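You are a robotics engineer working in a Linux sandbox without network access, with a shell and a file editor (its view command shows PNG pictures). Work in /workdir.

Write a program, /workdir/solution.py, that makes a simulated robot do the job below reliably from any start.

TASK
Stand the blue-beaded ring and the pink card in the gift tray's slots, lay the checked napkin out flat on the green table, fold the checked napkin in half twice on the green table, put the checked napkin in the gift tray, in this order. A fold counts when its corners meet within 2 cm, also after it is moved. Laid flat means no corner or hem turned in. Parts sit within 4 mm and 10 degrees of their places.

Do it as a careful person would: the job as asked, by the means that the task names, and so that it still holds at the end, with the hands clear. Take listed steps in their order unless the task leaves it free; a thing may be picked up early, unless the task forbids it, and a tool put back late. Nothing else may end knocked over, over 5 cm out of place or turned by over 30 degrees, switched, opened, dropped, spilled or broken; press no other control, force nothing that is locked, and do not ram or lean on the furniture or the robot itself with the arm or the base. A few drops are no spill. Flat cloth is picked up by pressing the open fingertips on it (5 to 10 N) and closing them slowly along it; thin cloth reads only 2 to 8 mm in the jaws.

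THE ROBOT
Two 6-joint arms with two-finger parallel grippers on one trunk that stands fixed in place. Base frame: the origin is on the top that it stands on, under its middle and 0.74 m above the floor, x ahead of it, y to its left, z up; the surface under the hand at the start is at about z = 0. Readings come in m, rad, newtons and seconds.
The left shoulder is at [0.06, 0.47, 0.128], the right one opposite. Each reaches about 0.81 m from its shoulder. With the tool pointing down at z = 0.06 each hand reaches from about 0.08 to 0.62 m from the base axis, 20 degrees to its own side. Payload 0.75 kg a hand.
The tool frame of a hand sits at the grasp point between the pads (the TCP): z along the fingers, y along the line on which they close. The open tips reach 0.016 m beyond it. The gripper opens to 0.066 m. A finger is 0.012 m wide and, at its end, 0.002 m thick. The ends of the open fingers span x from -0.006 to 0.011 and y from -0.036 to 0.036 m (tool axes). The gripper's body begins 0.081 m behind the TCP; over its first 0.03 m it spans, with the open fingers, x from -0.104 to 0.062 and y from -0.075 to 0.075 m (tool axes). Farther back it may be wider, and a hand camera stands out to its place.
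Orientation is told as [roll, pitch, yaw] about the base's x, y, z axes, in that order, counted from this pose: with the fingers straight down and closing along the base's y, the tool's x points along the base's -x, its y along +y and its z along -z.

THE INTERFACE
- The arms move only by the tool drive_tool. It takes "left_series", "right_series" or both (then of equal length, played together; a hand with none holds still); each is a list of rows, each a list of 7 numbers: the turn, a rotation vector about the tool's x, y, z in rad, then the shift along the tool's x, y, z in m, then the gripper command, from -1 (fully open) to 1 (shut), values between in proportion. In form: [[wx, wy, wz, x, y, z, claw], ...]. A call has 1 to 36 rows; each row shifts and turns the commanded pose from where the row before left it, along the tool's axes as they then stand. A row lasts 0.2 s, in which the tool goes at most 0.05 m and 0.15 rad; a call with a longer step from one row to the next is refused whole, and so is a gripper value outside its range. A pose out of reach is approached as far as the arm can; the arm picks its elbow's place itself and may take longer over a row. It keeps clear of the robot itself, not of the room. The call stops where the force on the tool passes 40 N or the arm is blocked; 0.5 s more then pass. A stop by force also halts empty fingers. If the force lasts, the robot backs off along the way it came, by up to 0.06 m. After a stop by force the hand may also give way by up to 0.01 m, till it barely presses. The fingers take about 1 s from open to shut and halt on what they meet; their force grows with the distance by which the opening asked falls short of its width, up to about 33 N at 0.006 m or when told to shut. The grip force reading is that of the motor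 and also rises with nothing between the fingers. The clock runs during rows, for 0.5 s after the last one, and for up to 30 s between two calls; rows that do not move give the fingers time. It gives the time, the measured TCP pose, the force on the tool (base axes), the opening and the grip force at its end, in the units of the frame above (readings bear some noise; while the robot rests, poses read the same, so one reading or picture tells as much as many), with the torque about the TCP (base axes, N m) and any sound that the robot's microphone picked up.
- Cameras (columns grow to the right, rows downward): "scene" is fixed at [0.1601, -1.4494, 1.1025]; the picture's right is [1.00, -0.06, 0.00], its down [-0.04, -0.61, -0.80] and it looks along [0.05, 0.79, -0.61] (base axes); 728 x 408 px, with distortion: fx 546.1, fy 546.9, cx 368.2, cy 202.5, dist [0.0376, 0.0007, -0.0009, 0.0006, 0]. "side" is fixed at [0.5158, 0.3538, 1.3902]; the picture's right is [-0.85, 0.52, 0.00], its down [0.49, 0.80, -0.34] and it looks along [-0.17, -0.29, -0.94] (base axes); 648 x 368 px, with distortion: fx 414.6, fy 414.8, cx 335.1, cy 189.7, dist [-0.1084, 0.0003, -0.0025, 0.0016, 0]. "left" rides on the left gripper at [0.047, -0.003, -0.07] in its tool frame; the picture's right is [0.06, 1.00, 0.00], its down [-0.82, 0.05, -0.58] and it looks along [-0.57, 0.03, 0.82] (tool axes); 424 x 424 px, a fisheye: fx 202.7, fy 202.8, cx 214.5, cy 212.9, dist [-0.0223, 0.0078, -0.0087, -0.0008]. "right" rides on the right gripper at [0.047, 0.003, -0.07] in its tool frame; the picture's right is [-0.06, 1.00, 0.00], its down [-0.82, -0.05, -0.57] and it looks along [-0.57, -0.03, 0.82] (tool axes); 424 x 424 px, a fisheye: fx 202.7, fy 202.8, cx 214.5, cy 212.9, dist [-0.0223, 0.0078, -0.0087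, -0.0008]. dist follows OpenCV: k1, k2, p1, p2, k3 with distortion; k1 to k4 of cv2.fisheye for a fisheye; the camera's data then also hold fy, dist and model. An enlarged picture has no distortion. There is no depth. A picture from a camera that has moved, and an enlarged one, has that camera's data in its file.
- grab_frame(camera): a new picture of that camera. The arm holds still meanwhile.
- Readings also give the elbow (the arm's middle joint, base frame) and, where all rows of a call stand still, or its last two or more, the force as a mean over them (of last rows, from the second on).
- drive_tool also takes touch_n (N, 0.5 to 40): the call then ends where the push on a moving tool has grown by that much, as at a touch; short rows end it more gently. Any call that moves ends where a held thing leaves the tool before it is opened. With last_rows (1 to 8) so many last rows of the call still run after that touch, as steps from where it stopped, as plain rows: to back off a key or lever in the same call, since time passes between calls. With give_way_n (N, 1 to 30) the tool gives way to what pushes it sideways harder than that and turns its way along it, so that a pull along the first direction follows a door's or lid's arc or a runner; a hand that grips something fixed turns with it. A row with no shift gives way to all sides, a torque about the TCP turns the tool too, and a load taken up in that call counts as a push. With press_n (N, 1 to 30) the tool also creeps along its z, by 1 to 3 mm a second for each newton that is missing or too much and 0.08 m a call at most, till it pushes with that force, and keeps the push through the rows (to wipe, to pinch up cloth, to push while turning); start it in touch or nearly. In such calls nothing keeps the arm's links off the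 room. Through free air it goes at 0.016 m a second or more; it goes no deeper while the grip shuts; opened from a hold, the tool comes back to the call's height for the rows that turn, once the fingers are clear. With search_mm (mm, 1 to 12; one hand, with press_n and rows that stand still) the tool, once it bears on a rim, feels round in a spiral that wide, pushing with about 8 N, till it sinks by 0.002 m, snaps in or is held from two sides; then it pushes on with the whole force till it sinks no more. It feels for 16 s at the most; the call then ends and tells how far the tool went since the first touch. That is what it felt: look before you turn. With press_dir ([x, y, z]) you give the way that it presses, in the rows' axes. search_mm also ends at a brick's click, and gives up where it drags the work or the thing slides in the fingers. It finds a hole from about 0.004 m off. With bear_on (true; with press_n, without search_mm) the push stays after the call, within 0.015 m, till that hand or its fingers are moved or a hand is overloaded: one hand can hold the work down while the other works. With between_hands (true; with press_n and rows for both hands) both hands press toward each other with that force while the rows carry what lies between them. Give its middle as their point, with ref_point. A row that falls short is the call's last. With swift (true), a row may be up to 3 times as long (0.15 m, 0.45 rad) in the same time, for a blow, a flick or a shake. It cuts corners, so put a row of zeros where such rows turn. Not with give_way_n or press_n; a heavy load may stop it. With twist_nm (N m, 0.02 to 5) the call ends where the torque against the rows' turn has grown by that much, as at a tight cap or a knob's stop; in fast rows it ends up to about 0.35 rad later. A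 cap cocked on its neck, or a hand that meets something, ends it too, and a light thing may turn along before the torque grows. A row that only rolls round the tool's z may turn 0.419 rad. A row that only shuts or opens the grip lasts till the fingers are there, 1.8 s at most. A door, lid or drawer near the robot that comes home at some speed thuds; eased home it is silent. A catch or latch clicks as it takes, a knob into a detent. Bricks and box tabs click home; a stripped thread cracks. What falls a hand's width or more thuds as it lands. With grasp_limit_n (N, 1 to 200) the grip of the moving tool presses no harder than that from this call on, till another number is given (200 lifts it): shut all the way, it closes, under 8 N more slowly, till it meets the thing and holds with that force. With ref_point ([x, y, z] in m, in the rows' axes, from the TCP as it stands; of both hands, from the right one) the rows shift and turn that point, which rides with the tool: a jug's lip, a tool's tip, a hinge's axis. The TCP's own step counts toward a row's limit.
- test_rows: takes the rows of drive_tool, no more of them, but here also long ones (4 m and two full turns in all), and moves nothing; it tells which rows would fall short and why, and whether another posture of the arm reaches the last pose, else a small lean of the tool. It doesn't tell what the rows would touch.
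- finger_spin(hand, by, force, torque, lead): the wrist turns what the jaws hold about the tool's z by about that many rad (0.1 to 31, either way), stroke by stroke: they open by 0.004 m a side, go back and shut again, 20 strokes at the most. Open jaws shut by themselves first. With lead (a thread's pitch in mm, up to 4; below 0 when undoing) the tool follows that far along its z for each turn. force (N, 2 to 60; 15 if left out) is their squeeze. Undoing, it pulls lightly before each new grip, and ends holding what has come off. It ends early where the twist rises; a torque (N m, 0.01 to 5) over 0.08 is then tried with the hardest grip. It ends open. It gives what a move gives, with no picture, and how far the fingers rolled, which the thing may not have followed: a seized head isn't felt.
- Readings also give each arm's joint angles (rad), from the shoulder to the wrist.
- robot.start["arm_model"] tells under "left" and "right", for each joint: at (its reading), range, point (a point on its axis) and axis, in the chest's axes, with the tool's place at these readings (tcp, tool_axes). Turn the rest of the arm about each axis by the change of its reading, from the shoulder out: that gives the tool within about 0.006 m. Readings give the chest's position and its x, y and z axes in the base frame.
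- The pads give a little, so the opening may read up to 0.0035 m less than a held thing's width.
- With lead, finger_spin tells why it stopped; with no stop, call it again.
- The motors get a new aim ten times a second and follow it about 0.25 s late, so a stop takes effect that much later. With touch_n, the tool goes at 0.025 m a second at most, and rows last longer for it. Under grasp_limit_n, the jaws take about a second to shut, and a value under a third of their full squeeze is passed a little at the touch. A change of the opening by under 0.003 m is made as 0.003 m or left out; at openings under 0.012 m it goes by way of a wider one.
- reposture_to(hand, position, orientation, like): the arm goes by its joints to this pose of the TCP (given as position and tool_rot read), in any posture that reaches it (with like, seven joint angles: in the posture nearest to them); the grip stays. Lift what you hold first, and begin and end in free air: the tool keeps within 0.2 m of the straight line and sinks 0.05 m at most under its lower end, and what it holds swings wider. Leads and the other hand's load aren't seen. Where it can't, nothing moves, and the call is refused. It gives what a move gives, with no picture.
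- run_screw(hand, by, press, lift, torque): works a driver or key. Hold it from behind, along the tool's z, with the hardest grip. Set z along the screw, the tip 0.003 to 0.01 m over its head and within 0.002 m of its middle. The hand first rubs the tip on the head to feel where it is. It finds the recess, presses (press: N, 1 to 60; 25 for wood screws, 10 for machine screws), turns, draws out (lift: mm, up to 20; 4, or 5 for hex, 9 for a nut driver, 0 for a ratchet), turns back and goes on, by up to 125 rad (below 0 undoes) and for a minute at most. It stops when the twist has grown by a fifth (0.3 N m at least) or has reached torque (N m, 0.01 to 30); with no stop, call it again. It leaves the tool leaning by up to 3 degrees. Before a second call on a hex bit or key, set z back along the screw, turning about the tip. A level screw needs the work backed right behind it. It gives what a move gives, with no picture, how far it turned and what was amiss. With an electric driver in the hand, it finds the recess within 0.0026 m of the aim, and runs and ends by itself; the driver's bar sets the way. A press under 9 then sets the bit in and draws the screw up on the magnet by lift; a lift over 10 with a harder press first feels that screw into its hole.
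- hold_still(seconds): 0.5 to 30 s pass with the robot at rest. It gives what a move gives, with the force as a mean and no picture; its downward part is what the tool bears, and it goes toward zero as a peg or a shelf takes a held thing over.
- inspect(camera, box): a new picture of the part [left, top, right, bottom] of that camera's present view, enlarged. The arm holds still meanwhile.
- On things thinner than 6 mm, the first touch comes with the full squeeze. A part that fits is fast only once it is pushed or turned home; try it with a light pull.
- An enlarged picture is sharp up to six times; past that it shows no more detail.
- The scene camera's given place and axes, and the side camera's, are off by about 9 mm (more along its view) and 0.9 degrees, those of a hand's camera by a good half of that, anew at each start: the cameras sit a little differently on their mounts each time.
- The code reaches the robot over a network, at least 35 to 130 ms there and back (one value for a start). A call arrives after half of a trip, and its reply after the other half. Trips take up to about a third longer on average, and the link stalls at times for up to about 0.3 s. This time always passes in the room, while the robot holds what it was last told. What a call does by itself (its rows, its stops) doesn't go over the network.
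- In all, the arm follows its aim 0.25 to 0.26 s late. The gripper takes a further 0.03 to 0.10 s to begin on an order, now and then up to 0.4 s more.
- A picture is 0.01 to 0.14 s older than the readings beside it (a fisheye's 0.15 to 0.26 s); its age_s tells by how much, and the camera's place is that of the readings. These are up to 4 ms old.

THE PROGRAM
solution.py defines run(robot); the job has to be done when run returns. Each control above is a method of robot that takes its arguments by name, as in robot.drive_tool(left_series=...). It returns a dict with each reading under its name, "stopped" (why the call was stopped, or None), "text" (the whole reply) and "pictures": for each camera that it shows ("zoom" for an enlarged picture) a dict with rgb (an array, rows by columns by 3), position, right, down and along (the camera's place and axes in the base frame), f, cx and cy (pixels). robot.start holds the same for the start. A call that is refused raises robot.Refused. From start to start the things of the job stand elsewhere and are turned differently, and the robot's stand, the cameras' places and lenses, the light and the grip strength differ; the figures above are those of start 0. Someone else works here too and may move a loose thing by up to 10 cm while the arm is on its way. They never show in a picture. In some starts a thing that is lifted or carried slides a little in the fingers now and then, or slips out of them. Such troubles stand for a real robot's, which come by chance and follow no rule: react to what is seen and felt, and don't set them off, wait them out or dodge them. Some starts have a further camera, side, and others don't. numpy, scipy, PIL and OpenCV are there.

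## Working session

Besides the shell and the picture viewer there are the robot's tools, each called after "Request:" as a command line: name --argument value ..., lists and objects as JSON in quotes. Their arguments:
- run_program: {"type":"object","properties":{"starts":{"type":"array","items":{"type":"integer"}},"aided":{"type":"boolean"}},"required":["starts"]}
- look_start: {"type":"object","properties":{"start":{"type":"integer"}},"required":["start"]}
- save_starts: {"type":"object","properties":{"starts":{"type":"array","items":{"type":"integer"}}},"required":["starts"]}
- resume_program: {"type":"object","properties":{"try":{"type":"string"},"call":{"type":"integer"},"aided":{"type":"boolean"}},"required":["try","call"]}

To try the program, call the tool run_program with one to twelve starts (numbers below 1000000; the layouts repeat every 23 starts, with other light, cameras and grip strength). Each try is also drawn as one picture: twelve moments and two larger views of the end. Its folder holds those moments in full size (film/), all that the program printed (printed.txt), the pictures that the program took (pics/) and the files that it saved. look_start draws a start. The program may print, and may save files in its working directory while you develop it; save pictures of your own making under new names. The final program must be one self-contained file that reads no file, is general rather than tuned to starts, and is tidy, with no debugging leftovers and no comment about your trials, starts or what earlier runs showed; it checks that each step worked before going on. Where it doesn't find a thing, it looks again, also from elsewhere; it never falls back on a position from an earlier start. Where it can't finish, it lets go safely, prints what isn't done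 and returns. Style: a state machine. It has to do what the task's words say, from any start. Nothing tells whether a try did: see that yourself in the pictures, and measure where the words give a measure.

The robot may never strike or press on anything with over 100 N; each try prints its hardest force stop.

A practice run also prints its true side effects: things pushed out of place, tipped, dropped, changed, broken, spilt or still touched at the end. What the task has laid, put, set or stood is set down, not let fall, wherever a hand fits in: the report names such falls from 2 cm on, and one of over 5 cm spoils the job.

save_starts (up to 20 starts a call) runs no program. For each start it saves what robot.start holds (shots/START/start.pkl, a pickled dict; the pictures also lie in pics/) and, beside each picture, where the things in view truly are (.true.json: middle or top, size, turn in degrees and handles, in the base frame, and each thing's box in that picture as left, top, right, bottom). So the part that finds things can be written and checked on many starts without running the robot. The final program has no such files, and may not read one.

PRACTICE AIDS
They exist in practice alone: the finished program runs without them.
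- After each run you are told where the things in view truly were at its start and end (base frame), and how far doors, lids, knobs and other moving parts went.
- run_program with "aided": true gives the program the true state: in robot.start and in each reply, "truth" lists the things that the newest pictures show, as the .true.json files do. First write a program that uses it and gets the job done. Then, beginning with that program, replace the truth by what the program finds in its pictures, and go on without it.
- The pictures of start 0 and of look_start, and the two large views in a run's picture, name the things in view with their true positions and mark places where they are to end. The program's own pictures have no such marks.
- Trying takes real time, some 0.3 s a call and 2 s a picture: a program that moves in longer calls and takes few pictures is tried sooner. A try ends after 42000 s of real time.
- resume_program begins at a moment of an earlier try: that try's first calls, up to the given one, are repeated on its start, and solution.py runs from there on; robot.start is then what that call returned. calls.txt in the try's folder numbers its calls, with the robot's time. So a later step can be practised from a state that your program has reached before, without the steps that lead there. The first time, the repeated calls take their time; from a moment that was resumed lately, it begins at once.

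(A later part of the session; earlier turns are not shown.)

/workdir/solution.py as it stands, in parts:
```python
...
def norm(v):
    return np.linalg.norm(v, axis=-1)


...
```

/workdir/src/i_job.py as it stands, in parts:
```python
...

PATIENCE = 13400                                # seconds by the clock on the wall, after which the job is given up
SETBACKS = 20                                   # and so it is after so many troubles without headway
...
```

Request:
run_program --starts '[200,201,202,203,204,205,206,207,208,209,210,211]'

```text
start 200: the program ran to its end; ended at 849 s after 421 calls; force stops 0; side effects: none; picture: runs/110_start200/film.png
truly, at the start (base frame, m): blue-beaded ring middle [0.129, 0.232, 0.038], turned -4.0 degrees; pink card middle [0.18, 0.417, 0.038], turned -123.0 degrees; checked napkin middle [0.391, 0.37, 0.023], its own corners [[0.298, 0.409, 0.031], [0.341, 0.32, 0.001], [0.354, 0.296, 0.045], [0.473, 0.468, 0.001]], 24% lying open; green table top [0.33, 0.005, 0.0], turned -90.0 degrees; gift tray top [0.305, -0.33, 0.005], turned -90.0 degrees; ring block middle [0.21, 0.275, 0.015], turned -90.0 degrees; card stand middle [0.181, 0.416, 0.013], turned -123.0 degrees; gift tray middle [0.33, -0.33, 0.016], turned -90.0 degrees
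truly, at the end (base frame, m): blue-beaded ring middle [0.453, -0.269, 0.051], turned -90.0 degrees; pink card middle [0.453, -0.39, 0.043], turned -90.0 degrees; checked napkin middle [0.312, -0.329, 0.008], its own corners [[0.382, -0.239, 0.006], [0.38, -0.237, 0.008], [0.38, -0.24, 0.012], [0.381, -0.236, 0.006]], 26% lying open; green table top [0.33, 0.005, 0.0], turned -90.0 degrees; gift tray top [0.305, -0.33, 0.005], turned -90.0 degrees; gift tray middle [0.33, -0.33, 0.016], turned -90.0 degrees; card stand middle [0.202, 0.399, 0.013], turned -137.0 degrees; ring block middle [0.239, 0.295, 0.015], turned -90.0 degrees; fretwork pane middle [0.142, -0.7, 0.053], turned 0.0 degrees; fretwork pane middle [0.142, -0.75, 0.053], turned 0.0 degrees
All done.

start 201: the program ran to its end; ended at 2652 s after 1263 calls; force stops 0; side effects: none; picture: runs/110_start201/film.png
truly, at the start (base frame, m): blue-beaded ring middle [0.248, 0.139, 0.039], turned -7.0 degrees; pink card middle [0.264, 0.425, 0.038], turned -82.0 degrees; checked napkin middle [0.438, 0.286, 0.022], its own corners [[0.332, 0.329, 0.015], [0.385, 0.227, 0.001], [0.41, 0.24, 0.036], [0.557, 0.358, 0.001]], 24% lying open; green table top [0.33, 0.005, 0.0], turned -90.0 degrees; gift tray top [0.305, -0.33, 0.005], turned -90.0 degrees; gift tray middle [0.33, -0.33, 0.016], turned -90.0 degrees; ring block middle [0.313, 0.165, 0.015], turned -102.0 degrees; card stand middle [0.265, 0.425, 0.013], turned -82.0 degrees; fretwork pane middle [0.142, -0.7, 0.053], turned 0.0 degrees; fretwork pane middle [0.142, -0.75, 0.053], turned 0.0 degrees; pink votive middle [0.28, -0.85, 0.03], turned -90.0 degrees; pane block middle [0.142, -0.775, 0.013], turned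 -90.0 degrees; fretwork pane middle [0.142, -0.8, 0.053], turned 0.0 degrees
truly, at the end (base frame, m): blue-beaded ring middle [0.451, -0.269, 0.051], turned -90.0 degrees; pink card middle [0.451, -0.39, 0.043], turned -90.0 degrees; checked napkin middle [0.466, 0.047, 0.014], its own corners [[0.471, 0.09, 0.002], [0.514, -0.139, 0.001], [0.32, 0.042, 0.006], [0.46, 0.174, 0.005]], 31% lying open; green table top [0.33, 0.005, 0.0], turned -90.0 degrees; gift tray top [0.304, -0.33, 0.005], turned -90.0 degrees; card stand middle [0.262, 0.425, 0.013], turned -82.0 degrees; gift tray middle [0.329, -0.33, 0.016], turned -90.0 degrees; ring block middle [0.31, 0.163, 0.015], turned -102.0 degrees; fretwork pane middle [0.142, -0.7, 0.053], turned 0.0 degrees; fretwork pane middle [0.142, -0.75, 0.053], turned 0.0 degrees
flatten: a pinch came up empty
flatten: a pinch came up empty
Fold 2 is not neat, so the napkin is spread anew.
flatten: a pinch came up empty
Fold 2 is not neat, so the napkin is spread anew.
Fold 2 is not neat, so the napkin is spread anew.
Fold 2 is not neat, so the napkin is spread anew.
Not done: lay the napkin out flat; fold the napkin twice; put the napkin in the tray.

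start 202: the program ran to its end; ended at 585 s after 179 calls; force stops 0; side effects: none; picture: runs/110_start202/film.png
truly, at the start (base frame, m): blue-beaded ring middle [0.115, 0.335, 0.038], turned -174.0 degrees; pink card middle [0.235, 0.383, 0.038], turned -79.0 degrees; checked napkin middle [0.355, 0.204, 0.019], its own corners [[0.243, 0.252, 0.004], [0.309, 0.145, 0.001], [0.301, 0.096, 0.001], [0.473, 0.299, 0.005]], 29% lying open; green table top [0.33, -0.045, 0.0], turned -90.0 degrees; gift tray top [0.305, -0.38, 0.005], turned -90.0 degrees; card stand middle [0.236, 0.384, 0.013], turned -79.0 degrees; ring block middle [0.21, 0.225, 0.015], turned -90.0 degrees; gift tray middle [0.33, -0.38, 0.016], turned -90.0 degrees
truly, at the end (base frame, m): blue-beaded ring middle [0.212, -0.069, 0.018], turned -36.0 degrees; pink card middle [0.235, 0.383, 0.038], turned -79.0 degrees; checked napkin middle [0.355, 0.204, 0.019], its own corners [[0.243, 0.252, 0.004], [0.309, 0.145, 0.001], [0.301, 0.096, 0.001], [0.473, 0.299, 0.005]], 29% lying open; green table top [0.33, -0.045, 0.0], turned -90.0 degrees; gift tray top [0.305, -0.38, 0.005], turned -90.0 degrees; gift tray middle [0.33, -0.38, 0.016], turned -90.0 degrees; card stand middle [0.236, 0.384, 0.013], turned -79.0 degrees; ring block middle [0.21, 0.225, 0.015], turned -90.0 degrees; fretwork pane middle [0.142, -0.75, 0.053], turned 0.0 degrees
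ring: the ring is not where it was
ring: the fallen ring is out of reach
ring: the fallen ring is out of reach
ring: the fallen ring is out of reach
ring: the fallen ring is out of reach
ring: the fallen ring is out of reach
ring: the fallen ring is out of reach
ring: the fallen ring is out of reach
ring: the fallen ring is out of reach
ring: the fallen ring is out of reach
ring: the fallen ring is out of reach
ring: the fallen ring is out of reach
ring: the fallen ring is out of reach
ring: the fallen ring is not in the hand as it was grasped
Not done: stand the ring in its slot; stand the card in its slot; lay the napkin out flat; fold the napkin twice; put the napkin in the tray.

start 203: the program ran to its end; ended at 623 s after 324 calls; force stops 0; side effects: none; picture: runs/110_start203/film.png
truly, at the start (base frame, m): blue-beaded ring middle [0.257, 0.087, 0.038], turned -21.0 degrees; pink card middle [0.216, 0.324, 0.038], turned -57.0 degrees; checked napkin middle [0.4, 0.391, 0.023], its own corners [[0.292, 0.426, 0.012], [0.349, 0.319, 0.001], [0.36, 0.377, 0.057], [0.497, 0.496, 0.001]], 22% lying open; green table top [0.33, 0.005, 0.0], turned -90.0 degrees; gift tray top [0.305, -0.33, 0.005], turned -90.0 degrees; ring block middle [0.322, 0.155, 0.015], turned -90.0 degrees; card stand middle [0.217, 0.325, 0.013], turned -57.0 degrees; gift tray middle [0.33, -0.33, 0.016], turned -90.0 degrees
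truly, at the end (base frame, m): blue-beaded ring middle [0.452, -0.268, 0.051], turned -90.0 degrees; pink card middle [0.452, -0.389, 0.043], turned -90.0 degrees; checked napkin middle [0.302, -0.328, 0.009], its own corners [[0.375, -0.238, 0.015], [0.376, -0.24, 0.013], [0.372, -0.242, 0.006], [0.378, -0.248, 0.012]], 25% lying open; green table top [0.33, 0.005, 0.0], turned -90.0 degrees; gift tray top [0.305, -0.329, 0.005], turned -90.0 degrees; gift tray middle [0.33, -0.329, 0.016], turned -90.0 degrees; card stand middle [0.215, 0.322, 0.013], turned -57.0 degrees; ring block middle [0.323, 0.156, 0.015], turned -89.0 degrees; fretwork pane middle [0.142, -0.7, 0.053], turned 0.0 degrees; fretwork pane middle [0.142, -0.75, 0.053], turned 0.0 degrees
flatten: stopped in row 36 (left hand): the held thing left the tool; the commanded pose is now the measured one
All done.

start 204: the program ran to its end; ended at 2563 s after 1223 calls; force stops 0; side effects: none; picture: runs/110_start204/film.png
truly, at the start (base frame, m): blue-beaded ring middle [0.265, 0.112, 0.038], turned -115.0 degrees; pink card middle [0.185, 0.388, 0.038], turned -125.0 degrees; checked napkin middle [0.419, 0.386, 0.022], its own corners [[0.31, 0.443, 0.001], [0.37, 0.322, 0.001], [0.394, 0.283, 0.025], [0.525, 0.455, 0.001]], 26% lying open; green table top [0.33, 0.005, 0.0], turned -90.0 degrees; gift tray top [0.305, -0.33, 0.005], turned -90.0 degrees; ring block middle [0.258, 0.202, 0.015], turned -109.0 degrees; card stand middle [0.186, 0.387, 0.013], turned -125.0 degrees; gift tray middle [0.33, -0.33, 0.016], turned -90.0 degrees
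truly, at the end (base frame, m): blue-beaded ring middle [0.452, -0.269, 0.051], turned -90.0 degrees; pink card middle [0.452, -0.39, 0.043], turned -90.0 degrees; checked napkin middle [0.312, -0.335, 0.009], its own corners [[0.389, -0.244, 0.011], [0.385, -0.248, 0.006], [0.377, -0.251, 0.006], [0.375, -0.247, 0.023]], 26% lying open; green table top [0.33, 0.005, 0.0], turned -90.0 degrees; gift tray top [0.305, -0.33, 0.005], turned -90.0 degrees; gift tray middle [0.33, -0.33, 0.016], turned -90.0 degrees; card stand middle [0.216, 0.39, 0.013], turned -140.0 degrees; ring block middle [0.258, 0.204, 0.015], turned -109.0 degrees; fretwork pane middle [0.142, -0.7, 0.053], turned 0.0 degrees; fretwork pane middle [0.142, -0.75, 0.053], turned 0.0 degrees
ring: the ring is not where it was
Fold 2 is not neat, so the napkin is spread anew.
flatten: a pinch came up empty
Fold 2 is not neat, so the napkin is spread anew.
All done.

start 205: the program ran to its end; ended at 2518 s after 1243 calls; force stops 0; side effects: none; picture: runs/110_start205/film.png
truly, at the start (base frame, m): blue-beaded ring middle [0.129, 0.223, 0.038], turned -34.0 degrees; pink card middle [0.2, 0.405, 0.038], turned -114.0 degrees; checked napkin middle [0.4, 0.399, 0.025], its own corners [[0.289, 0.405, 0.011], [0.37, 0.327, 0.001], [0.392, 0.331, 0.035], [0.458, 0.508, 0.001]], 25% lying open; green table top [0.33, 0.005, 0.0], turned -90.0 degrees; gift tray top [0.305, -0.33, 0.005], turned -90.0 degrees; card stand middle [0.201, 0.405, 0.013], turned -114.0 degrees; ring block middle [0.21, 0.275, 0.015], turned -90.0 degrees; gift tray middle [0.33, -0.33, 0.016], turned -90.0 degrees
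truly, at the end (base frame, m): blue-beaded ring middle [0.453, -0.269, 0.051], turned -90.0 degrees; pink card middle [0.452, -0.39, 0.043], turned -90.0 degrees; checked napkin middle [0.362, 0.016, 0.002], its own corners [[0.534, -0.128, 0.001], [0.528, 0.181, 0.013], [0.185, 0.182, 0.001], [0.208, -0.162, 0.001]], 96% lying open; green table top [0.33, 0.005, 0.0], turned -90.0 degrees; gift tray top [0.305, -0.329, 0.005], turned -90.0 degrees; card stand middle [0.239, 0.405, 0.013], turned -100.0 degrees; gift tray middle [0.33, -0.329, 0.016], turned -90.0 degrees; ring block middle [0.21, 0.275, 0.015], turned -90.0 degrees; fretwork pane middle [0.142, -0.7, 0.053], turned 0.0 degrees; fretwork pane middle [0.142, -0.75, 0.053], turned 0.0 degrees
Fold 2 is not neat, so the napkin is spread anew.
Not done: lay the napkin out flat; fold the napkin twice; put the napkin in the tray.

start 206: the program ran to its end; ended at 2667 s after 1331 calls; force stops 0; side effects: none; picture: runs/110_start206/film.png
truly, at the start (base frame, m): blue-beaded ring middle [0.147, 0.152, 0.038], turned 71.0 degrees; pink card middle [0.26, 0.465, 0.038], turned -96.0 degrees; checked napkin middle [0.42, 0.358, 0.021], its own corners [[0.327, 0.362, 0.022], [0.375, 0.268, 0.001], [0.383, 0.305, 0.002], [0.493, 0.472, 0.001]], 22% lying open; green table top [0.33, 0.005, 0.0], turned -90.0 degrees; gift tray top [0.305, -0.33, 0.005], turned -90.0 degrees; card stand middle [0.261, 0.465, 0.013], turned -96.0 degrees; ring block middle [0.16, 0.25, 0.015], turned -57.0 degrees; gift tray middle [0.33, -0.33, 0.016], turned -90.0 degrees
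truly, at the end (base frame, m): blue-beaded ring middle [0.453, -0.268, 0.051], turned 90.0 degrees; pink card middle [0.452, -0.389, 0.043], turned 90.0 degrees; checked napkin middle [0.316, -0.333, 0.008], its own corners [[0.392, -0.245, 0.011], [0.373, -0.26, 0.008], [0.377, -0.245, 0.017], [0.388, -0.244, 0.009]], 26% lying open; green table top [0.33, 0.005, 0.0], turned -90.0 degrees; gift tray top [0.306, -0.329, 0.005], turned -90.0 degrees; card stand middle [0.263, 0.464, 0.013], turned -96.0 degrees; gift tray middle [0.331, -0.329, 0.016], turned -90.0 degrees; ring block middle [0.16, 0.253, 0.015], turned -57.0 degrees; fretwork pane middle [0.142, -0.7, 0.053], turned 0.0 degrees; fretwork pane middle [0.142, -0.75, 0.053], turned 0.0 degrees
ring: the ring did not go home in its slot
flatten: a pinch came up empty
flatten: a pinch came up empty
flatten: a pinch came up empty
Fold 2 is not neat, so the napkin is spread anew.
flatten: a pinch came up empty
All done.

start 207: the program ran to its end; ended at 2724 s after 1216 calls; force stops 0; side effects: none; picture: runs/110_start207/film.png
truly, at the start (base frame, m): blue-beaded ring middle [0.344, 0.049, 0.038], turned 157.0 degrees; pink card middle [0.259, 0.402, 0.038], turned -91.0 degrees; checked napkin middle [0.381, 0.286, 0.021], its own corners [[0.273, 0.307, 0.006], [0.342, 0.221, 0.001], [0.334, 0.231, 0.017], [0.461, 0.41, 0.001]], 25% lying open; green table top [0.33, -0.045, 0.0], turned -90.0 degrees; gift tray top [0.305, -0.38, 0.005], turned -90.0 degrees; ring block middle [0.322, 0.143, 0.015], turned -116.0 degrees; card stand middle [0.26, 0.402, 0.013], turned -91.0 degrees; gift tray middle [0.33, -0.38, 0.016], turned -90.0 degrees
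truly, at the end (base frame, m): blue-beaded ring middle [0.453, -0.32, 0.051], turned -90.0 degrees; pink card middle [0.452, -0.441, 0.043], turned 90.0 degrees; checked napkin middle [0.341, 0.019, 0.002], its own corners [[0.504, -0.107, 0.001], [0.494, 0.17, 0.001], [0.169, 0.189, 0.002], [0.173, -0.155, 0.001]], 98% lying open; green table top [0.33, -0.045, 0.0], turned -90.0 degrees; gift tray top [0.305, -0.38, 0.005], turned -90.0 degrees; gift tray middle [0.33, -0.38, 0.016], turned -90.0 degrees; card stand middle [0.262, 0.402, 0.013], turned -91.0 degrees; ring block middle [0.321, 0.141, 0.016], turned -114.0 degrees; fretwork pane middle [0.142, -0.75, 0.053], turned 0.0 degrees
ring: the ring is not where it was
while letting go: the hands can't be raised
stand_back: stopped in row 8 (left hand): the held thing left the tool; the commanded pose is now the measured one
flatten: stopped in row 4 (left hand): the held thing left the tool; the commanded pose is now the measured one
flatten: stopped in row 5 (left hand): the held thing left the tool; the commanded pose is now the measured one
flatten: a pinch came up empty
flatten: a pinch came up empty
flatten: a pinch came up empty
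Not done: lay the napkin out flat; fold the napkin twice; put the napkin in the tray.

start 208: the program ran to its end; ended at 2607 s after 1209 calls; force stops 0; side effects: none; picture: runs/110_start208/film.png
truly, at the start (base frame, m): blue-beaded ring middle [0.123, 0.258, 0.038], turned 68.0 degrees; pink card middle [0.28, 0.431, 0.038], turned -94.0 degrees; checked napkin middle [0.452, 0.355, 0.023], its own corners [[0.337, 0.378, 0.01], [0.406, 0.282, 0.001], [0.412, 0.3, 0.028], [0.568, 0.451, 0.001]], 21% lying open; green table top [0.33, 0.005, 0.0], turned -90.0 degrees; gift tray top [0.305, -0.33, 0.005], turned -90.0 degrees; ring block middle [0.21, 0.275, 0.015], turned -90.0 degrees; card stand middle [0.281, 0.431, 0.013], turned -94.0 degrees; gift tray middle [0.33, -0.33, 0.016], turned -90.0 degrees
truly, at the end (base frame, m): blue-beaded ring middle [0.453, -0.269, 0.051], turned -90.0 degrees; pink card middle [0.453, -0.39, 0.043], turned 90.0 degrees; checked napkin middle [0.398, 0.027, 0.005], its own corners [[0.225, -0.131, 0.01], [0.515, -0.13, 0.001], [0.549, 0.182, 0.001], [0.32, 0.144, 0.004]], 73% lying open; green table top [0.33, 0.005, 0.0], turned -90.0 degrees; gift tray top [0.305, -0.329, 0.005], turned -90.0 degrees; card stand middle [0.277, 0.432, 0.013], turned -94.0 degrees; gift tray middle [0.33, -0.329, 0.016], turned -90.0 degrees; ring block middle [0.21, 0.275, 0.015], turned -90.0 degrees; fretwork pane middle [0.142, -0.7, 0.053], turned 0.0 degrees; fretwork pane middle [0.142, -0.75, 0.053], turned 0.0 degrees
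ring: the ring did not go home in its slot
flatten: a pinch came up empty
Fold 2 is not neat, so the napkin is spread anew.
Fold 2 is not neat, so the napkin is spread anew.
flatten: stopped in row 5 (left hand): the held thing left the tool; the commanded pose is now the measured one
Fold 2 is not neat, so the napkin is spread anew.
Fold 1 is not neat, so the napkin is spread anew.
flatten: a pinch came up empty
Fold 1 is not neat, so the napkin is spread anew.
flatten: a pinch came up empty
Not done: lay the napkin out flat; fold the napkin twice; put the napkin in the tray.

start 209: the program ran to its end; ended at 673 s after 320 calls; force stops 0; side effects: none; picture: runs/110_start209/film.png
truly, at the start (base frame, m): blue-beaded ring middle [0.136, 0.321, 0.038], turned 77.0 degrees; pink card middle [0.299, 0.45, 0.038], turned -67.0 degrees; checked napkin middle [0.389, 0.273, 0.025], its own corners [[0.284, 0.302, 0.005], [0.357, 0.208, 0.001], [0.349, 0.209, 0.018], [0.477, 0.368, 0.001]], 22% lying open; green table top [0.33, 0.005, 0.0], turned -90.0 degrees; gift tray top [0.305, -0.33, 0.005], turned -90.0 degrees; card stand middle [0.3, 0.45, 0.013], turned -67.0 degrees; ring block middle [0.21, 0.275, 0.015], turned -90.0 degrees; gift tray middle [0.33, -0.33, 0.016], turned -90.0 degrees
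truly, at the end (base frame, m): blue-beaded ring middle [0.454, -0.269, 0.051], turned -90.0 degrees; pink card middle [0.453, -0.39, 0.043], turned -90.0 degrees; checked napkin middle [0.31, -0.328, 0.008], its own corners [[0.375, -0.235, 0.006], [0.386, -0.249, 0.008], [0.384, -0.24, 0.008], [0.381, -0.234, 0.007]], 26% lying open; green table top [0.33, 0.005, 0.0], turned -90.0 degrees; gift tray top [0.306, -0.329, 0.005], turned -90.0 degrees; card stand middle [0.296, 0.451, 0.013], turned -67.0 degrees; gift tray middle [0.331, -0.329, 0.016], turned -90.0 degrees; ring block middle [0.21, 0.275, 0.015], turned -90.0 degrees; fretwork pane middle [0.142, -0.7, 0.053], turned 0.0 degrees; fretwork pane middle [0.142, -0.75, 0.053], turned 0.0 degrees
ring: the ring is not where it was
All done.

start 210: the program ran to its end; ended at 1054 s after 505 calls; force stops 0; side effects: none; picture: runs/110_start210/film.png
truly, at the start (base frame, m): blue-beaded ring middle [0.13, 0.253, 0.038], turned 119.0 degrees; pink card middle [0.211, 0.435, 0.038], turned -80.0 degrees; checked napkin middle [0.406, 0.308, 0.025], its own corners [[0.299, 0.316, 0.018], [0.372, 0.226, 0.001], [0.402, 0.239, 0.015], [0.446, 0.439, 0.005]], 20% lying open; green table top [0.33, 0.005, 0.0], turned -90.0 degrees; gift tray top [0.305, -0.33, 0.005], turned -90.0 degrees; gift tray middle [0.33, -0.33, 0.016], turned -90.0 degrees; ring block middle [0.21, 0.275, 0.015], turned -90.0 degrees; card stand middle [0.212, 0.435, 0.013], turned -80.0 degrees; fretwork pane middle [0.142, -0.7, 0.053], turned 0.0 degrees; fretwork pane middle [0.142, -0.75, 0.053], turned 0.0 degrees; pink votive middle [0.28, -0.85, 0.03], turned -90.0 degrees; pane block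 middle [0.142, -0.775, 0.013], turned -90.0 degrees; fretwork pane middle [0.142, -0.8, 0.053], turned 0.0 degrees
truly, at the end (base frame, m): blue-beaded ring middle [0.453, -0.27, 0.051], turned -90.0 degrees; pink card middle [0.452, -0.391, 0.043], turned -90.0 degrees; checked napkin middle [0.307, -0.33, 0.008], its own corners [[0.373, -0.235, 0.006], [0.374, -0.235, 0.007], [0.374, -0.242, 0.008], [0.368, -0.234, 0.006]], 26% lying open; green table top [0.33, 0.005, 0.0], turned -90.0 degrees; gift tray top [0.305, -0.331, 0.005], turned -90.0 degrees; gift tray middle [0.33, -0.331, 0.016], turned -90.0 degrees; card stand middle [0.213, 0.432, 0.013], turned -79.0 degrees; ring block middle [0.21, 0.275, 0.015], turned -90.0 degrees; fretwork pane middle [0.142, -0.7, 0.053], turned 0.0 degrees; fretwork pane middle [0.142, -0.75, 0.053], turned 0.0 degrees
ring: the ring is not where it was
Fold 2 is not neat, so the napkin is spread anew.
flatten: a pinch came up empty
All done.

start 211: the program ran to its end; ended at 2709 s after 1184 calls; force stops 0; side effects: none; picture: runs/110_start211/film.png
truly, at the start (base frame, m): blue-beaded ring middle [0.125, 0.227, 0.038], turned 142.0 degrees; pink card middle [0.256, 0.366, 0.038], turned -102.0 degrees; checked napkin middle [0.385, 0.222, 0.023], its own corners [[0.283, 0.286, 0.006], [0.314, 0.166, 0.001], [0.331, 0.191, 0.015], [0.466, 0.284, 0.001]], 22% lying open; green table top [0.33, -0.045, 0.0], turned -90.0 degrees; gift tray top [0.305, -0.38, 0.005], turned -90.0 degrees; ring block middle [0.21, 0.225, 0.015], turned -90.0 degrees; card stand middle [0.257, 0.366, 0.013], turned -102.0 degrees; gift tray middle [0.33, -0.38, 0.016], turned -90.0 degrees
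truly, at the end (base frame, m): blue-beaded ring middle [0.452, -0.318, 0.051], turned -90.0 degrees; pink card middle [0.453, -0.44, 0.043], turned 90.0 degrees; checked napkin middle [0.15, -0.142, 0.003], its own corners [[0.237, -0.209, 0.017], [0.246, -0.201, 0.001], [0.242, -0.204, 0.001], [0.238, -0.209, 0.016]], 27% lying open; green table top [0.33, -0.045, 0.0], turned -90.0 degrees; gift tray top [0.305, -0.379, 0.005], turned -90.0 degrees; gift tray middle [0.33, -0.379, 0.016], turned -90.0 degrees; card stand middle [0.258, 0.369, 0.013], turned -101.0 degrees; ring block middle [0.21, 0.227, 0.015], turned -90.0 degrees; fretwork pane middle [0.142, -0.75, 0.053], turned 0.0 degrees
flatten: a pinch came up empty
Not done: fold the napkin twice; put the napkin in the tray.
```

```bash
cd /workdir && cmp solution.py bak/solution_110.py && echo same && for d in runs/110_*; do echo $d $(stat -c %z $d/film.png | cut -c12-19) $(ls $d/pics | grep -c png); done; python - <<'E'
import numpy as np
C={200:[[0.382,-0.239,0.006],[0.38,-0.237,0.008],[0.38,-0.24,0.012],[0.381,-0.236,0.006]],
203:[[0.375,-0.238,0.015],[0.376,-0.24,0.013],[0.372,-0.242,0.006],[0.378,-0.248,0.012]],
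204:[[0.389,-0.244,0.011],[0.385,-0.248,0.006],[0.377,-0.251,0.006],[0.375,-0.247,0.023]],
206:[[0.392,-0.245,0.011],[0.373,-0.26,0.008],[0.377,-0.245,0.017],[0.388,-0.244,0.009]],
209:[[0.375,-0.235,0.006],[0.386,-0.249,0.008],[0.384,-0.24,0.008],[0.381,-0.234,0.007]],
210:[[0.373,-0.235,0.006],[0.374,-0.235,0.007],[0.374,-0.242,0.008],[0.368,-0.234,0.006]],
211:[[0.237,-0.209,0.017],[0.246,-0.201,0.001],[0.242,-0.204,0.001],[0.238,-0.209,0.016]]}
for k,c in C.items():
    c=np.array(c); d=c[:,None]-c; print(k,'3D %.1f'%(np.linalg.norm(d,axis=2).max()*1e3),'plan %.1f'%(np.linalg.norm(d[...,:2],axis=2).max()*1e3))
E
```

```text
same
runs/110_start200 06:18:09 117
runs/110_start201 08:58:23 231
runs/110_start202 05:36:52 98
runs/110_start203 06:00:41 91
runs/110_start204 08:50:53 224
runs/110_start205 08:57:08 197
runs/110_start206 08:56:54 233
runs/110_start207 08:59:54 218
runs/110_start208 08:56:24 240
runs/110_start209 06:03:37 90
runs/110_start210 06:44:27 123
runs/110_start211 08:58:07 193
200 3D 7.3 plan 4.1
203 3D 10.9 plan 10.4
204 3D 19.7 plan 14.3
206 3D 24.4 plan 24.2
209 3D 17.9 plan 17.8
210 3D 10.2 plan 10.0
211 3D 20.0 plan 12.0
```

```bash
cd /workdir && sed -i 's/^PATIENCE = 13400/PATIENCE = 39000/' src/i_job.py && python dev/build.py && sed -n 1,127p src/c_picture.py && cat dev/lab.py && grep -n "def draw" -A22 dev/aided.py && grep -n "def load_view" -A12 dev/aided.py; cat runs/110_start207/pics/$(ls runs/110_start207/pics | grep json | tail -1); ls runs/110_start207/pics | grep png | tr '\n' ' ' | cut -c1-3000
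```

```text
unused: []
3063 lines
from b_arm import *

# ---------------------------------------------------------------------------- pictures


class View:
    """A hand camera's lens at a pose: maps between points and pixels."""

    def __init__(self, data, pose):
        self.p, self.R = pose
        self.focal = np.array([data["f"], data.get("fy", data["f"])])
        self.centre = np.array([data["cx"], data["cy"]])
        self.fisheye = data["dist"] if data.get("model") == "fisheye" else None

    def stretch(self, angle):
        k, a = self.fisheye, np.minimum(angle * angle, 1.7)
        return 1 + a * (k[0] + a * (k[1] + a * (k[2] + a * k[3])))

    def project(self, points):
        c = (np.asarray(points, float) - self.p) @ self.R
        if self.fisheye is None:
            return c[..., :2] / np.maximum(c[..., 2:], 1e-6) * self.focal + self.centre
        angle = np.arctan2(norm(c[..., :2]), c[..., 2])
        return unit(c[..., :2]) * (angle * self.stretch(angle))[..., None] * self.focal + self.centre

    def rays(self, pixels):
        xy = (np.asarray(pixels, float) - self.centre) / self.focal
        if self.fisheye is None:
            return unit(np.concatenate([xy, np.ones_like(xy[..., :1])], -1)) @ self.R.T
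        angle = radius = norm(xy)
        for _ in range(8):
            angle = radius / self.stretch(angle)
        return np.concatenate([unit(xy) * np.sin(angle)[..., None], np.cos(angle)[..., None]], -1) @ self.R.T

    def on_level(self, pixels, z):
        """Where the pixels' rays meet the level z; far away for rays that miss it."""
        rays = self.rays(pixels)
        return self.p + rays * ((z - self.p[2]) / np.minimum(rays[..., 2], -1e-3))[..., None]


class Picture:
    """A hand camera's picture, its colours told relative to the green of the table."""

    def __init__(self, arm, data, green=None):
        self.arm, self.data, self.width = arm, data, arm.gap
        self.q = arm.joints_of(compose(camera_pose(data), inverse(arm.mount)), arm.q)
        rgb = ndimage.gaussian_filter(data["rgb"].astype(np.float32), (0.7, 0.7, 0)) + 2
        self.green = table_green(rgb) if green is None else green
        self.rgb = rgb / self.green.astype(np.float32)
        self.light = self.rgb[..., 1]
        self.red = np.log(self.rgb[..., 0] / self.light)
        self.blue = np.log(self.rgb[..., 2] / self.light)

    def view(self, errors=None):
        return View(self.data, self.arm.camera_at(self.q, errors))

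    def view_from_tool(self, errors=None):
        return View(self.data, self.arm.mount_with(self.arm.errors if errors is None else errors))

    def shows(self, pixels):
        height, width = self.light.shape
        inside = (pixels > 3).all(-1) & (pixels < [width - 4, height - 4]).all(-1)
        if self.data.get("model") == "fisheye":
            inside &= norm(pixels - [self.data["cx"], self.data["cy"]]) < 0.485 * width
        return inside


def table_green(rgb):
    rgb = rgb[::3, ::3].reshape(-1, 3)
    red, blue = np.log(rgb[:, 0] / rgb[:, 1]), np.log(rgb[:, 2] / rgb[:, 1])
    green = (rgb[:, 1] > 70) & (blue < -0.1) & (blue > -0.48) & (red > -0.25) & (red < -0.45 * blue - 0.1)
    return np.median(rgb[green if green.any() else slice(None)], axis=0)


def sample(image, pixels):
    return ndimage.map_coordinates(image, [pixels[..., 1], pixels[..., 0]], order=1, mode="nearest")


def pixels_of(mask):
    return np.argwhere(mask)[:, ::-1].astype(float)


def blobs(mask, least):
    """The connected parts of a mask with at least so many pixels, largest first."""
    labels, count = ndimage.label(mask)
    sizes = np.bincount(labels.ravel(), minlength=count + 1)[1:]
    return [labels == i + 1 for i in np.argsort(-sizes) if sizes[i] >= least]


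Outline = namedtuple("Outline", "points along outward")


def straight_outline(a, b, outward, count, trim=0.08):
    t = np.linspace(trim, 1 - trim, count)[:, None]
    return Outline(a + (b - a) * t, np.tile(unit(b - a), (count, 1)), np.tile(outward, (count, 1)))


def joined(outlines):
    return Outline(*(np.concatenate(part) for part in zip(*outlines)))


Edges = namedtuple("Edges", "pixels normals step")


def find_edges(view, outline, image, reach):
    """Next to each point of an outline, the place where the image rises most steeply outward."""
    start = view.project(outline.points)
    along = unit(view.project(outline.points + 1e-4 * outline.along) - start)
    normals = along[:, ::-1] * [-1, 1]
    normals *= np.sign(((view.project(outline.points + 1e-4 * outline.outward) - start) * normals).sum(1))[:, None]
    offsets = np.arange(-reach - 4, reach + 4.01, 0.5)
    profile = sample(image, start[:, None] + normals[:, None] * offsets[:, None])
    rise = profile[:, 6:] - profile[:, :-6]
    rows, best = np.arange(len(start))[:, None], np.argmax(rise[:, 5:-5], axis=1)[:, None] + 5
    around = np.arange(-5, 6)
    weights = np.maximum(rise[rows, best + around] - rise[rows, best] / 2, 0)
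    offset = offsets[best[:, 0] + 3] + 0.5 * (weights @ around) / np.maximum(weights.sum(1), 1e-9)
    return Edges(start + normals * offset[:, None], normals, rise[rows, best][:, 0])


def edge_misses(view, points, edges):
    return ((view.project(points) - edges.pixels) * edges.normals).sum(1)


def tempered(misses, tolerance):
    """Misses scaled down where they are far beyond a tolerance, so that strays count little in a fit."""
    return np.sign(misses) * tolerance * np.sqrt(np.log1p((misses / tolerance) ** 2))
"""dev: single cloth experiments from resumed moments"""
from exp import *
def old(robot,path):
    d,b,q=resume(robot,path)
    for a in b.arms: a.cargo=None; a.berth=0.008
    b.room.shoulders=[a.shoulder for a in b.arms]; b.room.frames={}; b.room.homes={}
    b.room.boxes['bed']=b.room.boxes.pop('gift tray')
    return d,b,q
def corners(d,cam='scene'):
    r=d.inspect(camera=cam,box=[200,60,520,340]) if cam=='scene' else d.inspect(camera=cam,box=[150,150,270,270])
    return np.array(d.truth['checked napkin']['own_corners'])
def mm(p): return str((np.asarray(p)*1e3).round().astype(int))
def lens(d,pairs):
    C=corners(d); return ' '.join('%.0f(z%.0f)'%(1e3*norm((C[i]-C[j])[:2]),1e3*max(C[i,2],C[j,2])) for i,j in pairs)
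def down(b,poses,bite,force):
    b.travel({a:a.solve(hovering(a,poses[a],0.05)) if a in poses else a.parked for a in b.arms},widths=dict.fromkeys(poses,bite))
    b.move({a:shifted(p,0.01*Z) for a,p in poses.items()},step=0.025,rest=1,skip=['bed'])
    b.move(poses,step=0.008,rest=1,free=False,skip=['bed']); b.bear_down(list(poses),force)
def rise(b,arms,by,step=0.004):
    for a in arms: a.push=np.zeros(3)
    b.move({a:shifted(a.aim,by*Z) for a in arms},step=step,free=False,skip=['bed'])
def two_layers(d,b,arm,x,y,across,bite,force,pairs,pace=0.006,shut=0.0,restore=True):
    pose=pinch_choices(b,arm,Grip(np.array([x,y,0]),across),[0])[0].pose
    s='x%.3f y%.3f bite %.3f F %d shut %.4f: '%(x,y,bite,force,shut)+lens(d,pairs)
    down(b,{arm:pose},bite,force); s+=' at '+mm(arm.pose.p)+' f%.0f'%arm.force[2]
    b.grip({arm:shut},pace=pace); s+=' | shut %.4f '%arm.gap+lens(d,pairs)
    rise(b,[arm],0.018); s+=' | %.4f'%arm.gap; rise(b,[arm],0.045,0.02); s+=' up %.4f '%arm.gap+lens(d,pairs)
    print(s)
    if restore:
        b.move({arm:shifted(pose,0.002*Z)},step=0.015,rest=1,free=False); b.bear_down([arm],5); b.grip({arm:OPEN},pace=0.01); rise(b,[arm],0.04,0.02)
def shot(d,tag,pic): keep(d,tag,pic)
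def runno():
    import re; return int(re.search(r'runs/(\d+)_',os.getcwd()).group(1))
def close_look(d,b,arm,c,out,tag,r=0.05):
    eye=b.ranked(arm,[Pose(at_height(c+0.0*out,0.05),attitude(y,l)) for y in np.arange(-3,3,0.4) for l in(0,0.3,0.6)])[0]
    b.travel(b.alone(arm,eye.q),widths={arm:OPEN}); keep(d,tag,b.zoom(arm,c-0.02*out,r))
def slide(b,arm,by,step=0.008): b.move({arm:shifted(arm.aim,by)},step=step,free=False,skip=['bed'])
_old=old
def old(robot,path):
    d,b,q=_old(robot,path)
    if type(robot).__name__=='Fake': robot.body=b; sys.stdout=sys.__stdout__
    return d,b,q
def runno():
    import re; return int(os.environ.get('RUN') or re.search(r'runs/(\d+)_',os.getcwd()).group(1))
def lean_of(pose): return np.arctan2(pose.R[:,2]@heading(yaw_of(pose.R)),-pose.R[2,2])
def shove(b,grips,goal,turn,force=4):
    mid=np.mean([g.p for g in grips.values()],0); best=[]
    for _,ch in compatible(b,{a:pinch_choices(b,a,g,[0])[:10] for a,g in grips.items()})[:12]:
        ends={a:level_choices(b,a,at_height(goal+rot(turn*Z)@(grips[a].p-mid),TOUCH),[yaw_of(c.pose.R)+turn],[0.0]) for a,c in ch.items()}
        for _,e in compatible(b,ends)[:2]:
            paths={a:[Pose(at_height(mid+t*(goal-mid)+rot(t*turn*Z)@(grips[a].p-mid),TOUCH),attitude(yaw_of(c.pose.R)+t*turn,lean_of(c.pose)*(1-t)+t*lean_of(e[a].pose))) for t in np.linspace(0,1,7)[1:]] for a,c in ch.items()}
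            try: b.plan(paths,{a:c.q for a,c in ch.items()})
            except NoWay: continue
            down(b,{a:c.pose for a,c in ch.items()},0.048,force)
            dz={a:a.aim.p[2]-TOUCH for a in ch}
            b.follow({a:[shifted(p,dz[a]*Z) for p in P] for a,P in paths.items()},step=0.012,free=False); return
    raise NoWay('shove')
def old_job(robot,path,folds,facing):
    d,b,q=old(robot,path); job=Job.__new__(Job); job.__dict__.update(body=b,room=b.room,left=b.left,right=b.right,visits=Counter(),done=3,unsure=set(),napkin=BENCH,top=None,folds=folds,facing=facing,used=[],ears=0)
    job.note_tray(np.array([0.33,-0.33,0.0])); hook(d,job)
    if type(robot).__name__=='Fake': fake_tops(job)
    return d,b,job
class FakeTop(TopView):
    def __init__(s,c,yaw,size): s.c=rectangle(c,yaw,size,0.002); s.middle=s.c.mean(0); s.outline=s.c; s.area=np.prod(size)
    def quad(s): return Quad(s.c,norm(np.roll(s.c,-1,0)-s.c),0.002,np.zeros(4))
def fake_tops(job):
    HOOK[0]=lambda tag,*a: print(tag,*[x for x in a if isinstance(x,(str,Exception))]) if tag in('state','trouble') else print(tag,*a) if tag=='page' else None
    def see(b,near):
        if job.visits['stow_napkin']: return FakeTop(job.room.boxes['bed'].centre,0,(0.17,0.17))
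        return FakeTop(near,bearing(job.facing),(0.17 if job.folds else 0.34,0.34 if job.folds<2 else 0.17))
    i_job.see_napkin=see; i_job.find_tray=lambda b,t:t
def at_view(robot,path,folds,facing,first):
    """go on from an overview; first is any checkpoint of that start"""
    d=begin(robot); _,d.start,T,*_=pickle.load(open(first,'rb')); d.truth={**T,**d.truth}; d.n=int(os.path.basename(path)[:3])
    b,pics,C=load_view(path); b.robot=d; d.body=b
    if type(robot).__name__=='Fake': robot.body=b; sys.stdout=sys.__stdout__
    job=Job.__new__(Job); job.__dict__.update(body=b,room=b.room,left=b.left,right=b.right,visits=Counter(),done=3,unsure=set(),napkin=BENCH,top=TopView(pics,b.room),folds=folds,facing=facing,used=[],ears=0)
    job.note_tray(np.array([0.33,-0.33,0.0])); hook(d,job)
    if type(robot).__name__=='Fake': fake_tops(job)
    return d,b,job
def fold_test(robot,path,variants,first):
    v=variants[runno()-first]; V.update(v)
    d,job,st=go_on(robot,path); b=job.body; print('variant',v)
    if type(robot).__name__=='Fake': robot.body=b; sys.stdout=sys.__stdout__; fake_tops(job)
    i_job.STATES['second_fold']=State(job.visits['second_fold'],'inspect_napkin'); job.visits['second_fold']-=1; Job.finish=lambda s:None
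    for k in('flatten','place_napkin','stow_napkin'): i_job.STATES[k]=State(0,None)
    job.run('second_fold'); print('at',d.n)
25:def draw(tv,truth=None,marks=(),crop=0.27):
26-    im=np.clip(tv.rgb*[140,160,125],0,255).astype(np.uint8)[...,::-1]; im=cv2.resize(im,None,fx=2,fy=2)
27-    u=lambda p: tuple(int(round(v)) for v in tv.cells(p)*2+0.5)
28-    if tv.area:
29-        o=tv.outline
30-        for p in o[::2]: cv2.circle(im,u(p),0,(0,255,255),-1)
31-        for c in tv.corners():
32-            col=(0,0,255) if c.true>0.45 else (0,0,0); cv2.line(im,u(c.p),u(c.p+0.02*c.outward),col,2)
33-            cv2.putText(im,str(int(np.degrees(c.angle))),u(c.p+0.025*c.outward),0,0.4,col,1)
34-        for k,h in enumerate(tv.hems()[:3]):
35-            col=[(0,128,255),(0,200,0),(200,200,0)][k]
36-            for g in h.grips: cv2.line(im,u(g.p-BITE/2*heading(g.across)),u(g.p+BITE/2*heading(g.across)),col,2 if k==0 else 1)
37-            cv2.putText(im,'%.2f'%h.merit,u((h.grips[0].p+h.grips[1].p)/2),0,0.55,(0,0,0),2); cv2.line(im,u(h.grips[0].p),u(h.grips[1].p),col,1)
38-        mid=u((o.min(0)+o.max(0))/2)
39-    else: mid=(im.shape[1]//2,im.shape[0]//2)
40-    for i,p in enumerate([] if truth is None else truth): cv2.circle(im,u(p),5,(255,0,255),1); cv2.putText(im,str(i),u(p),0,0.45,(255,0,255),1)
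41-    for p in marks: cv2.drawMarker(im,u(p),(0,140,255),0,12,2)
42-    h=int(crop*1000); return cv2.getRectSubPix(im,(2*h,2*h),mid)[::-1,::-1].copy() if 0 else cv2.getRectSubPix(im,(2*h,2*h),mid)
43-
44-def logged(d,b,tag,pics,marks=(),**k):
45-    tv=TopView(pics,b.room,**k); C,c=nap(d,tag) if 'own_corners' in d.truth['checked napkin'] else (None,None)
46-    os.makedirs('v',exist_ok=True); cv2.imwrite(f'v/{d.n:03d}_{tag}_top.png',draw(tv,C,marks))
47-    b.robot=None; pickle.dump((b,[(p.arm.name,p.data,p.q,p.width) for p in pics],C),open(f'v/{d.n:03d}_{tag}.pkl','wb')); b.robot=d
49:def load_view(f):
50-    b,P,C=pickle.load(open(f,'rb')); pics=[]
51-    for name,data,q,w in P:
52-        a=getattr(b,name); a.q=q; a.gap=w; pics.append(Picture(a,data,b.greens[a]))
53-    return b,pics,C
54-def guarded(go):
55-    def run(robot):
56-        try: go(robot)
57-        except Exception:
58-            import traceback; e=sys.exc_info(); print('FAIL',repr(e[1])[:200],'<'.join(f'{f.name}:{f.lineno}' for f in traceback.extract_tb(e[2])[:0:-1]))
59-    return run
60-def startno():
61-    import re; m=re.search(r'start(\d+)',os.getcwd()); return int(m.group(1)) if m else 0
{"position": [0.3178, -0.1834, 0.3797], "right": [-0.7525, 0.6069, 0.2558], "down": [0.5668, 0.3991, 0.7208], "along": [0.3354, 0.6873, -0.6443], "f": 202.7, "cx": 214.5, "cy": 212.9, "fy": 202.8, "dist": [-0.0223, 0.0078, -0.0087, -0.0008], "model": "fisheye", "age_s": 0.209}000_left.png 000_right.png 000_scene.png 000_side.png 004_left.png 005_right.png 008_left.png 009_right.png 011_left.png 013_right.png 015_left.png 016_right.png 019_left.png 020_right.png 022_left.png 023_right.png 026_left.png 027_right.png 030_left.png 031_right.png 034_zoom.png 038_left.png 040_left.png 043_left.png 044_zoom.png 047_zoom.png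 049_zoom.png 053_zoom.png 056_zoom.png 057_zoom.png 068_zoom.png 070_zoom.png 073_left.png 075_left.png 078_left.png 079_zoom.png 081_zoom.png 084_zoom.png 087_zoom.png 091_zoom.png 1006_left.png 1007_right.png 101_zoom.png 1022_left.png 1023_right.png 103_zoom.png 1042_left.png 1043_right.png 1060_left.png 1061_right.png 106_zoom.png 1075_left.png 1076_right.png 1092_left.png 1093_right.png 109_zoom.png 1110_left.png 1111_right.png 1129_left.png 1130_right.png 1148_left.png 1149_right.png 1166_left.png 1167_right.png 1184_left.png 1185_right.png 1203_left.png 1204_right.png 1222_left.png 1223_right.png 1240_left.png 1241_right.png 1263_left.png 1265_left.png 1267_left.png 1268_zoom.png 1270_zoom.png 1272_zoom.png 1275_zoom.png 1277_zoom.png 1283_zoom.png 128_zoom.png 131_zoom.png 133_zoom.png 136_zoom.png 143_right.png 146_right.png 148_right.png 149_zoom.png 151_zoom.png 154_zoom.png 157_zoom.png 161_zoom.png 167_zoom.png 169_left.png 172_left.png 174_left.png 175_zoom.png 177_zoom.png 179_zoom.png 182_zoom.png 185_zoom.png 192_left.png 194_left.png 196_left.png 197_zoom.png 200_left.png 201_right.png 215_left.png 216_right.png 218_left.png 219_right.png 237_left.png 238_right.png 256_left.png 257_right.png 259_left.png 260_right.png 276_left.png 277_right.png 289_left.png 290_right.png 303_left.png 304_right.png 306_left.png 307_right.png 320_left.png 321_right.png 324_left.png 325_right.png 342_left.png 343_right.png 356_left.png 357_right.png 359_left.png 360_right.png 375_left.png 376_right.png 378_left.png 379_right.png 392_left.png 393_right.png 395_left.png 396_right.png 410_left.png 411_right.png 413_left.png 414_right.png 427_left.png 428_right.png 430_left.png 431_right.png 445_left.png 446_right.png 448_left.png 449_right.png 462_left.png 463_right.png 482_left.png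 483_right.png 498_left.png 499_right.png 516_left.png 517_right.png 533_left.png 534_right.png 550_left.png 551_right.png 572_left.png 573_right.png 590_left.png 591_right.png 608_left.png 609_right.png 629_left.png 630_right.png 650_left.png 651_right.png 667_left.png 668_right.png 687_left.png 688_right.png 702_left.png 703_right.png 722_left.png 723_right.png 739_left.png 740_right.png 758_left.png 759_right.png 774_left.png 775_right.png 791_left.png 792_right.png 810_left.png 811_right.png 826_left.png 827_right.png 843_left.png 844_right.png 861_left.png 862_right.png 878_left.png 879_right.png 894_left.png 895_right.png 897_left.png 898_right.png 915_left.png 916_right.png 934_left.png 935_right.png 953_left.png 954_right.png 971_left.png 972_right.png 987_left.png 988_right.png 
```

Request:
save_starts --starts '[200,201,202,203,204,205,206,207,208,209,210,211]'

```text
shots/200: start.pkl, pics/000_scene.true.json, pics/000_right.true.json, pics/000_left.true.json, pics/000_side.true.json
shots/201: start.pkl, pics/000_scene.true.json, pics/000_right.true.json, pics/000_left.true.json, pics/000_side.true.json
shots/202: start.pkl, pics/000_scene.true.json, pics/000_right.true.json, pics/000_left.true.json, pics/000_side.true.json
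shots/203: start.pkl, pics/000_scene.true.json, pics/000_right.true.json, pics/000_left.true.json, pics/000_side.true.json
shots/204: start.pkl, pics/000_scene.true.json, pics/000_right.true.json, pics/000_left.true.json, pics/000_side.true.json
shots/205: start.pkl, pics/000_scene.true.json, pics/000_right.true.json, pics/000_left.true.json, pics/000_side.true.json
shots/206: start.pkl, pics/000_scene.true.json, pics/000_right.true.json, pics/000_left.true.json, pics/000_side.true.json
shots/207: start.pkl, pics/000_scene.true.json, pics/000_right.true.json, pics/000_left.true.json, pics/000_side.true.json
shots/208: start.pkl, pics/000_scene.true.json, pics/000_right.true.json, pics/000_left.true.json, pics/000_side.true.json
shots/209: start.pkl, pics/000_scene.true.json, pics/000_right.true.json, pics/000_left.true.json, pics/000_side.true.json
shots/210: start.pkl, pics/000_scene.true.json, pics/000_right.true.json, pics/000_left.true.json, pics/000_side.true.json
shots/211: start.pkl, pics/000_scene.true.json, pics/000_right.true.json, pics/000_left.true.json, pics/000_side.true.json
```

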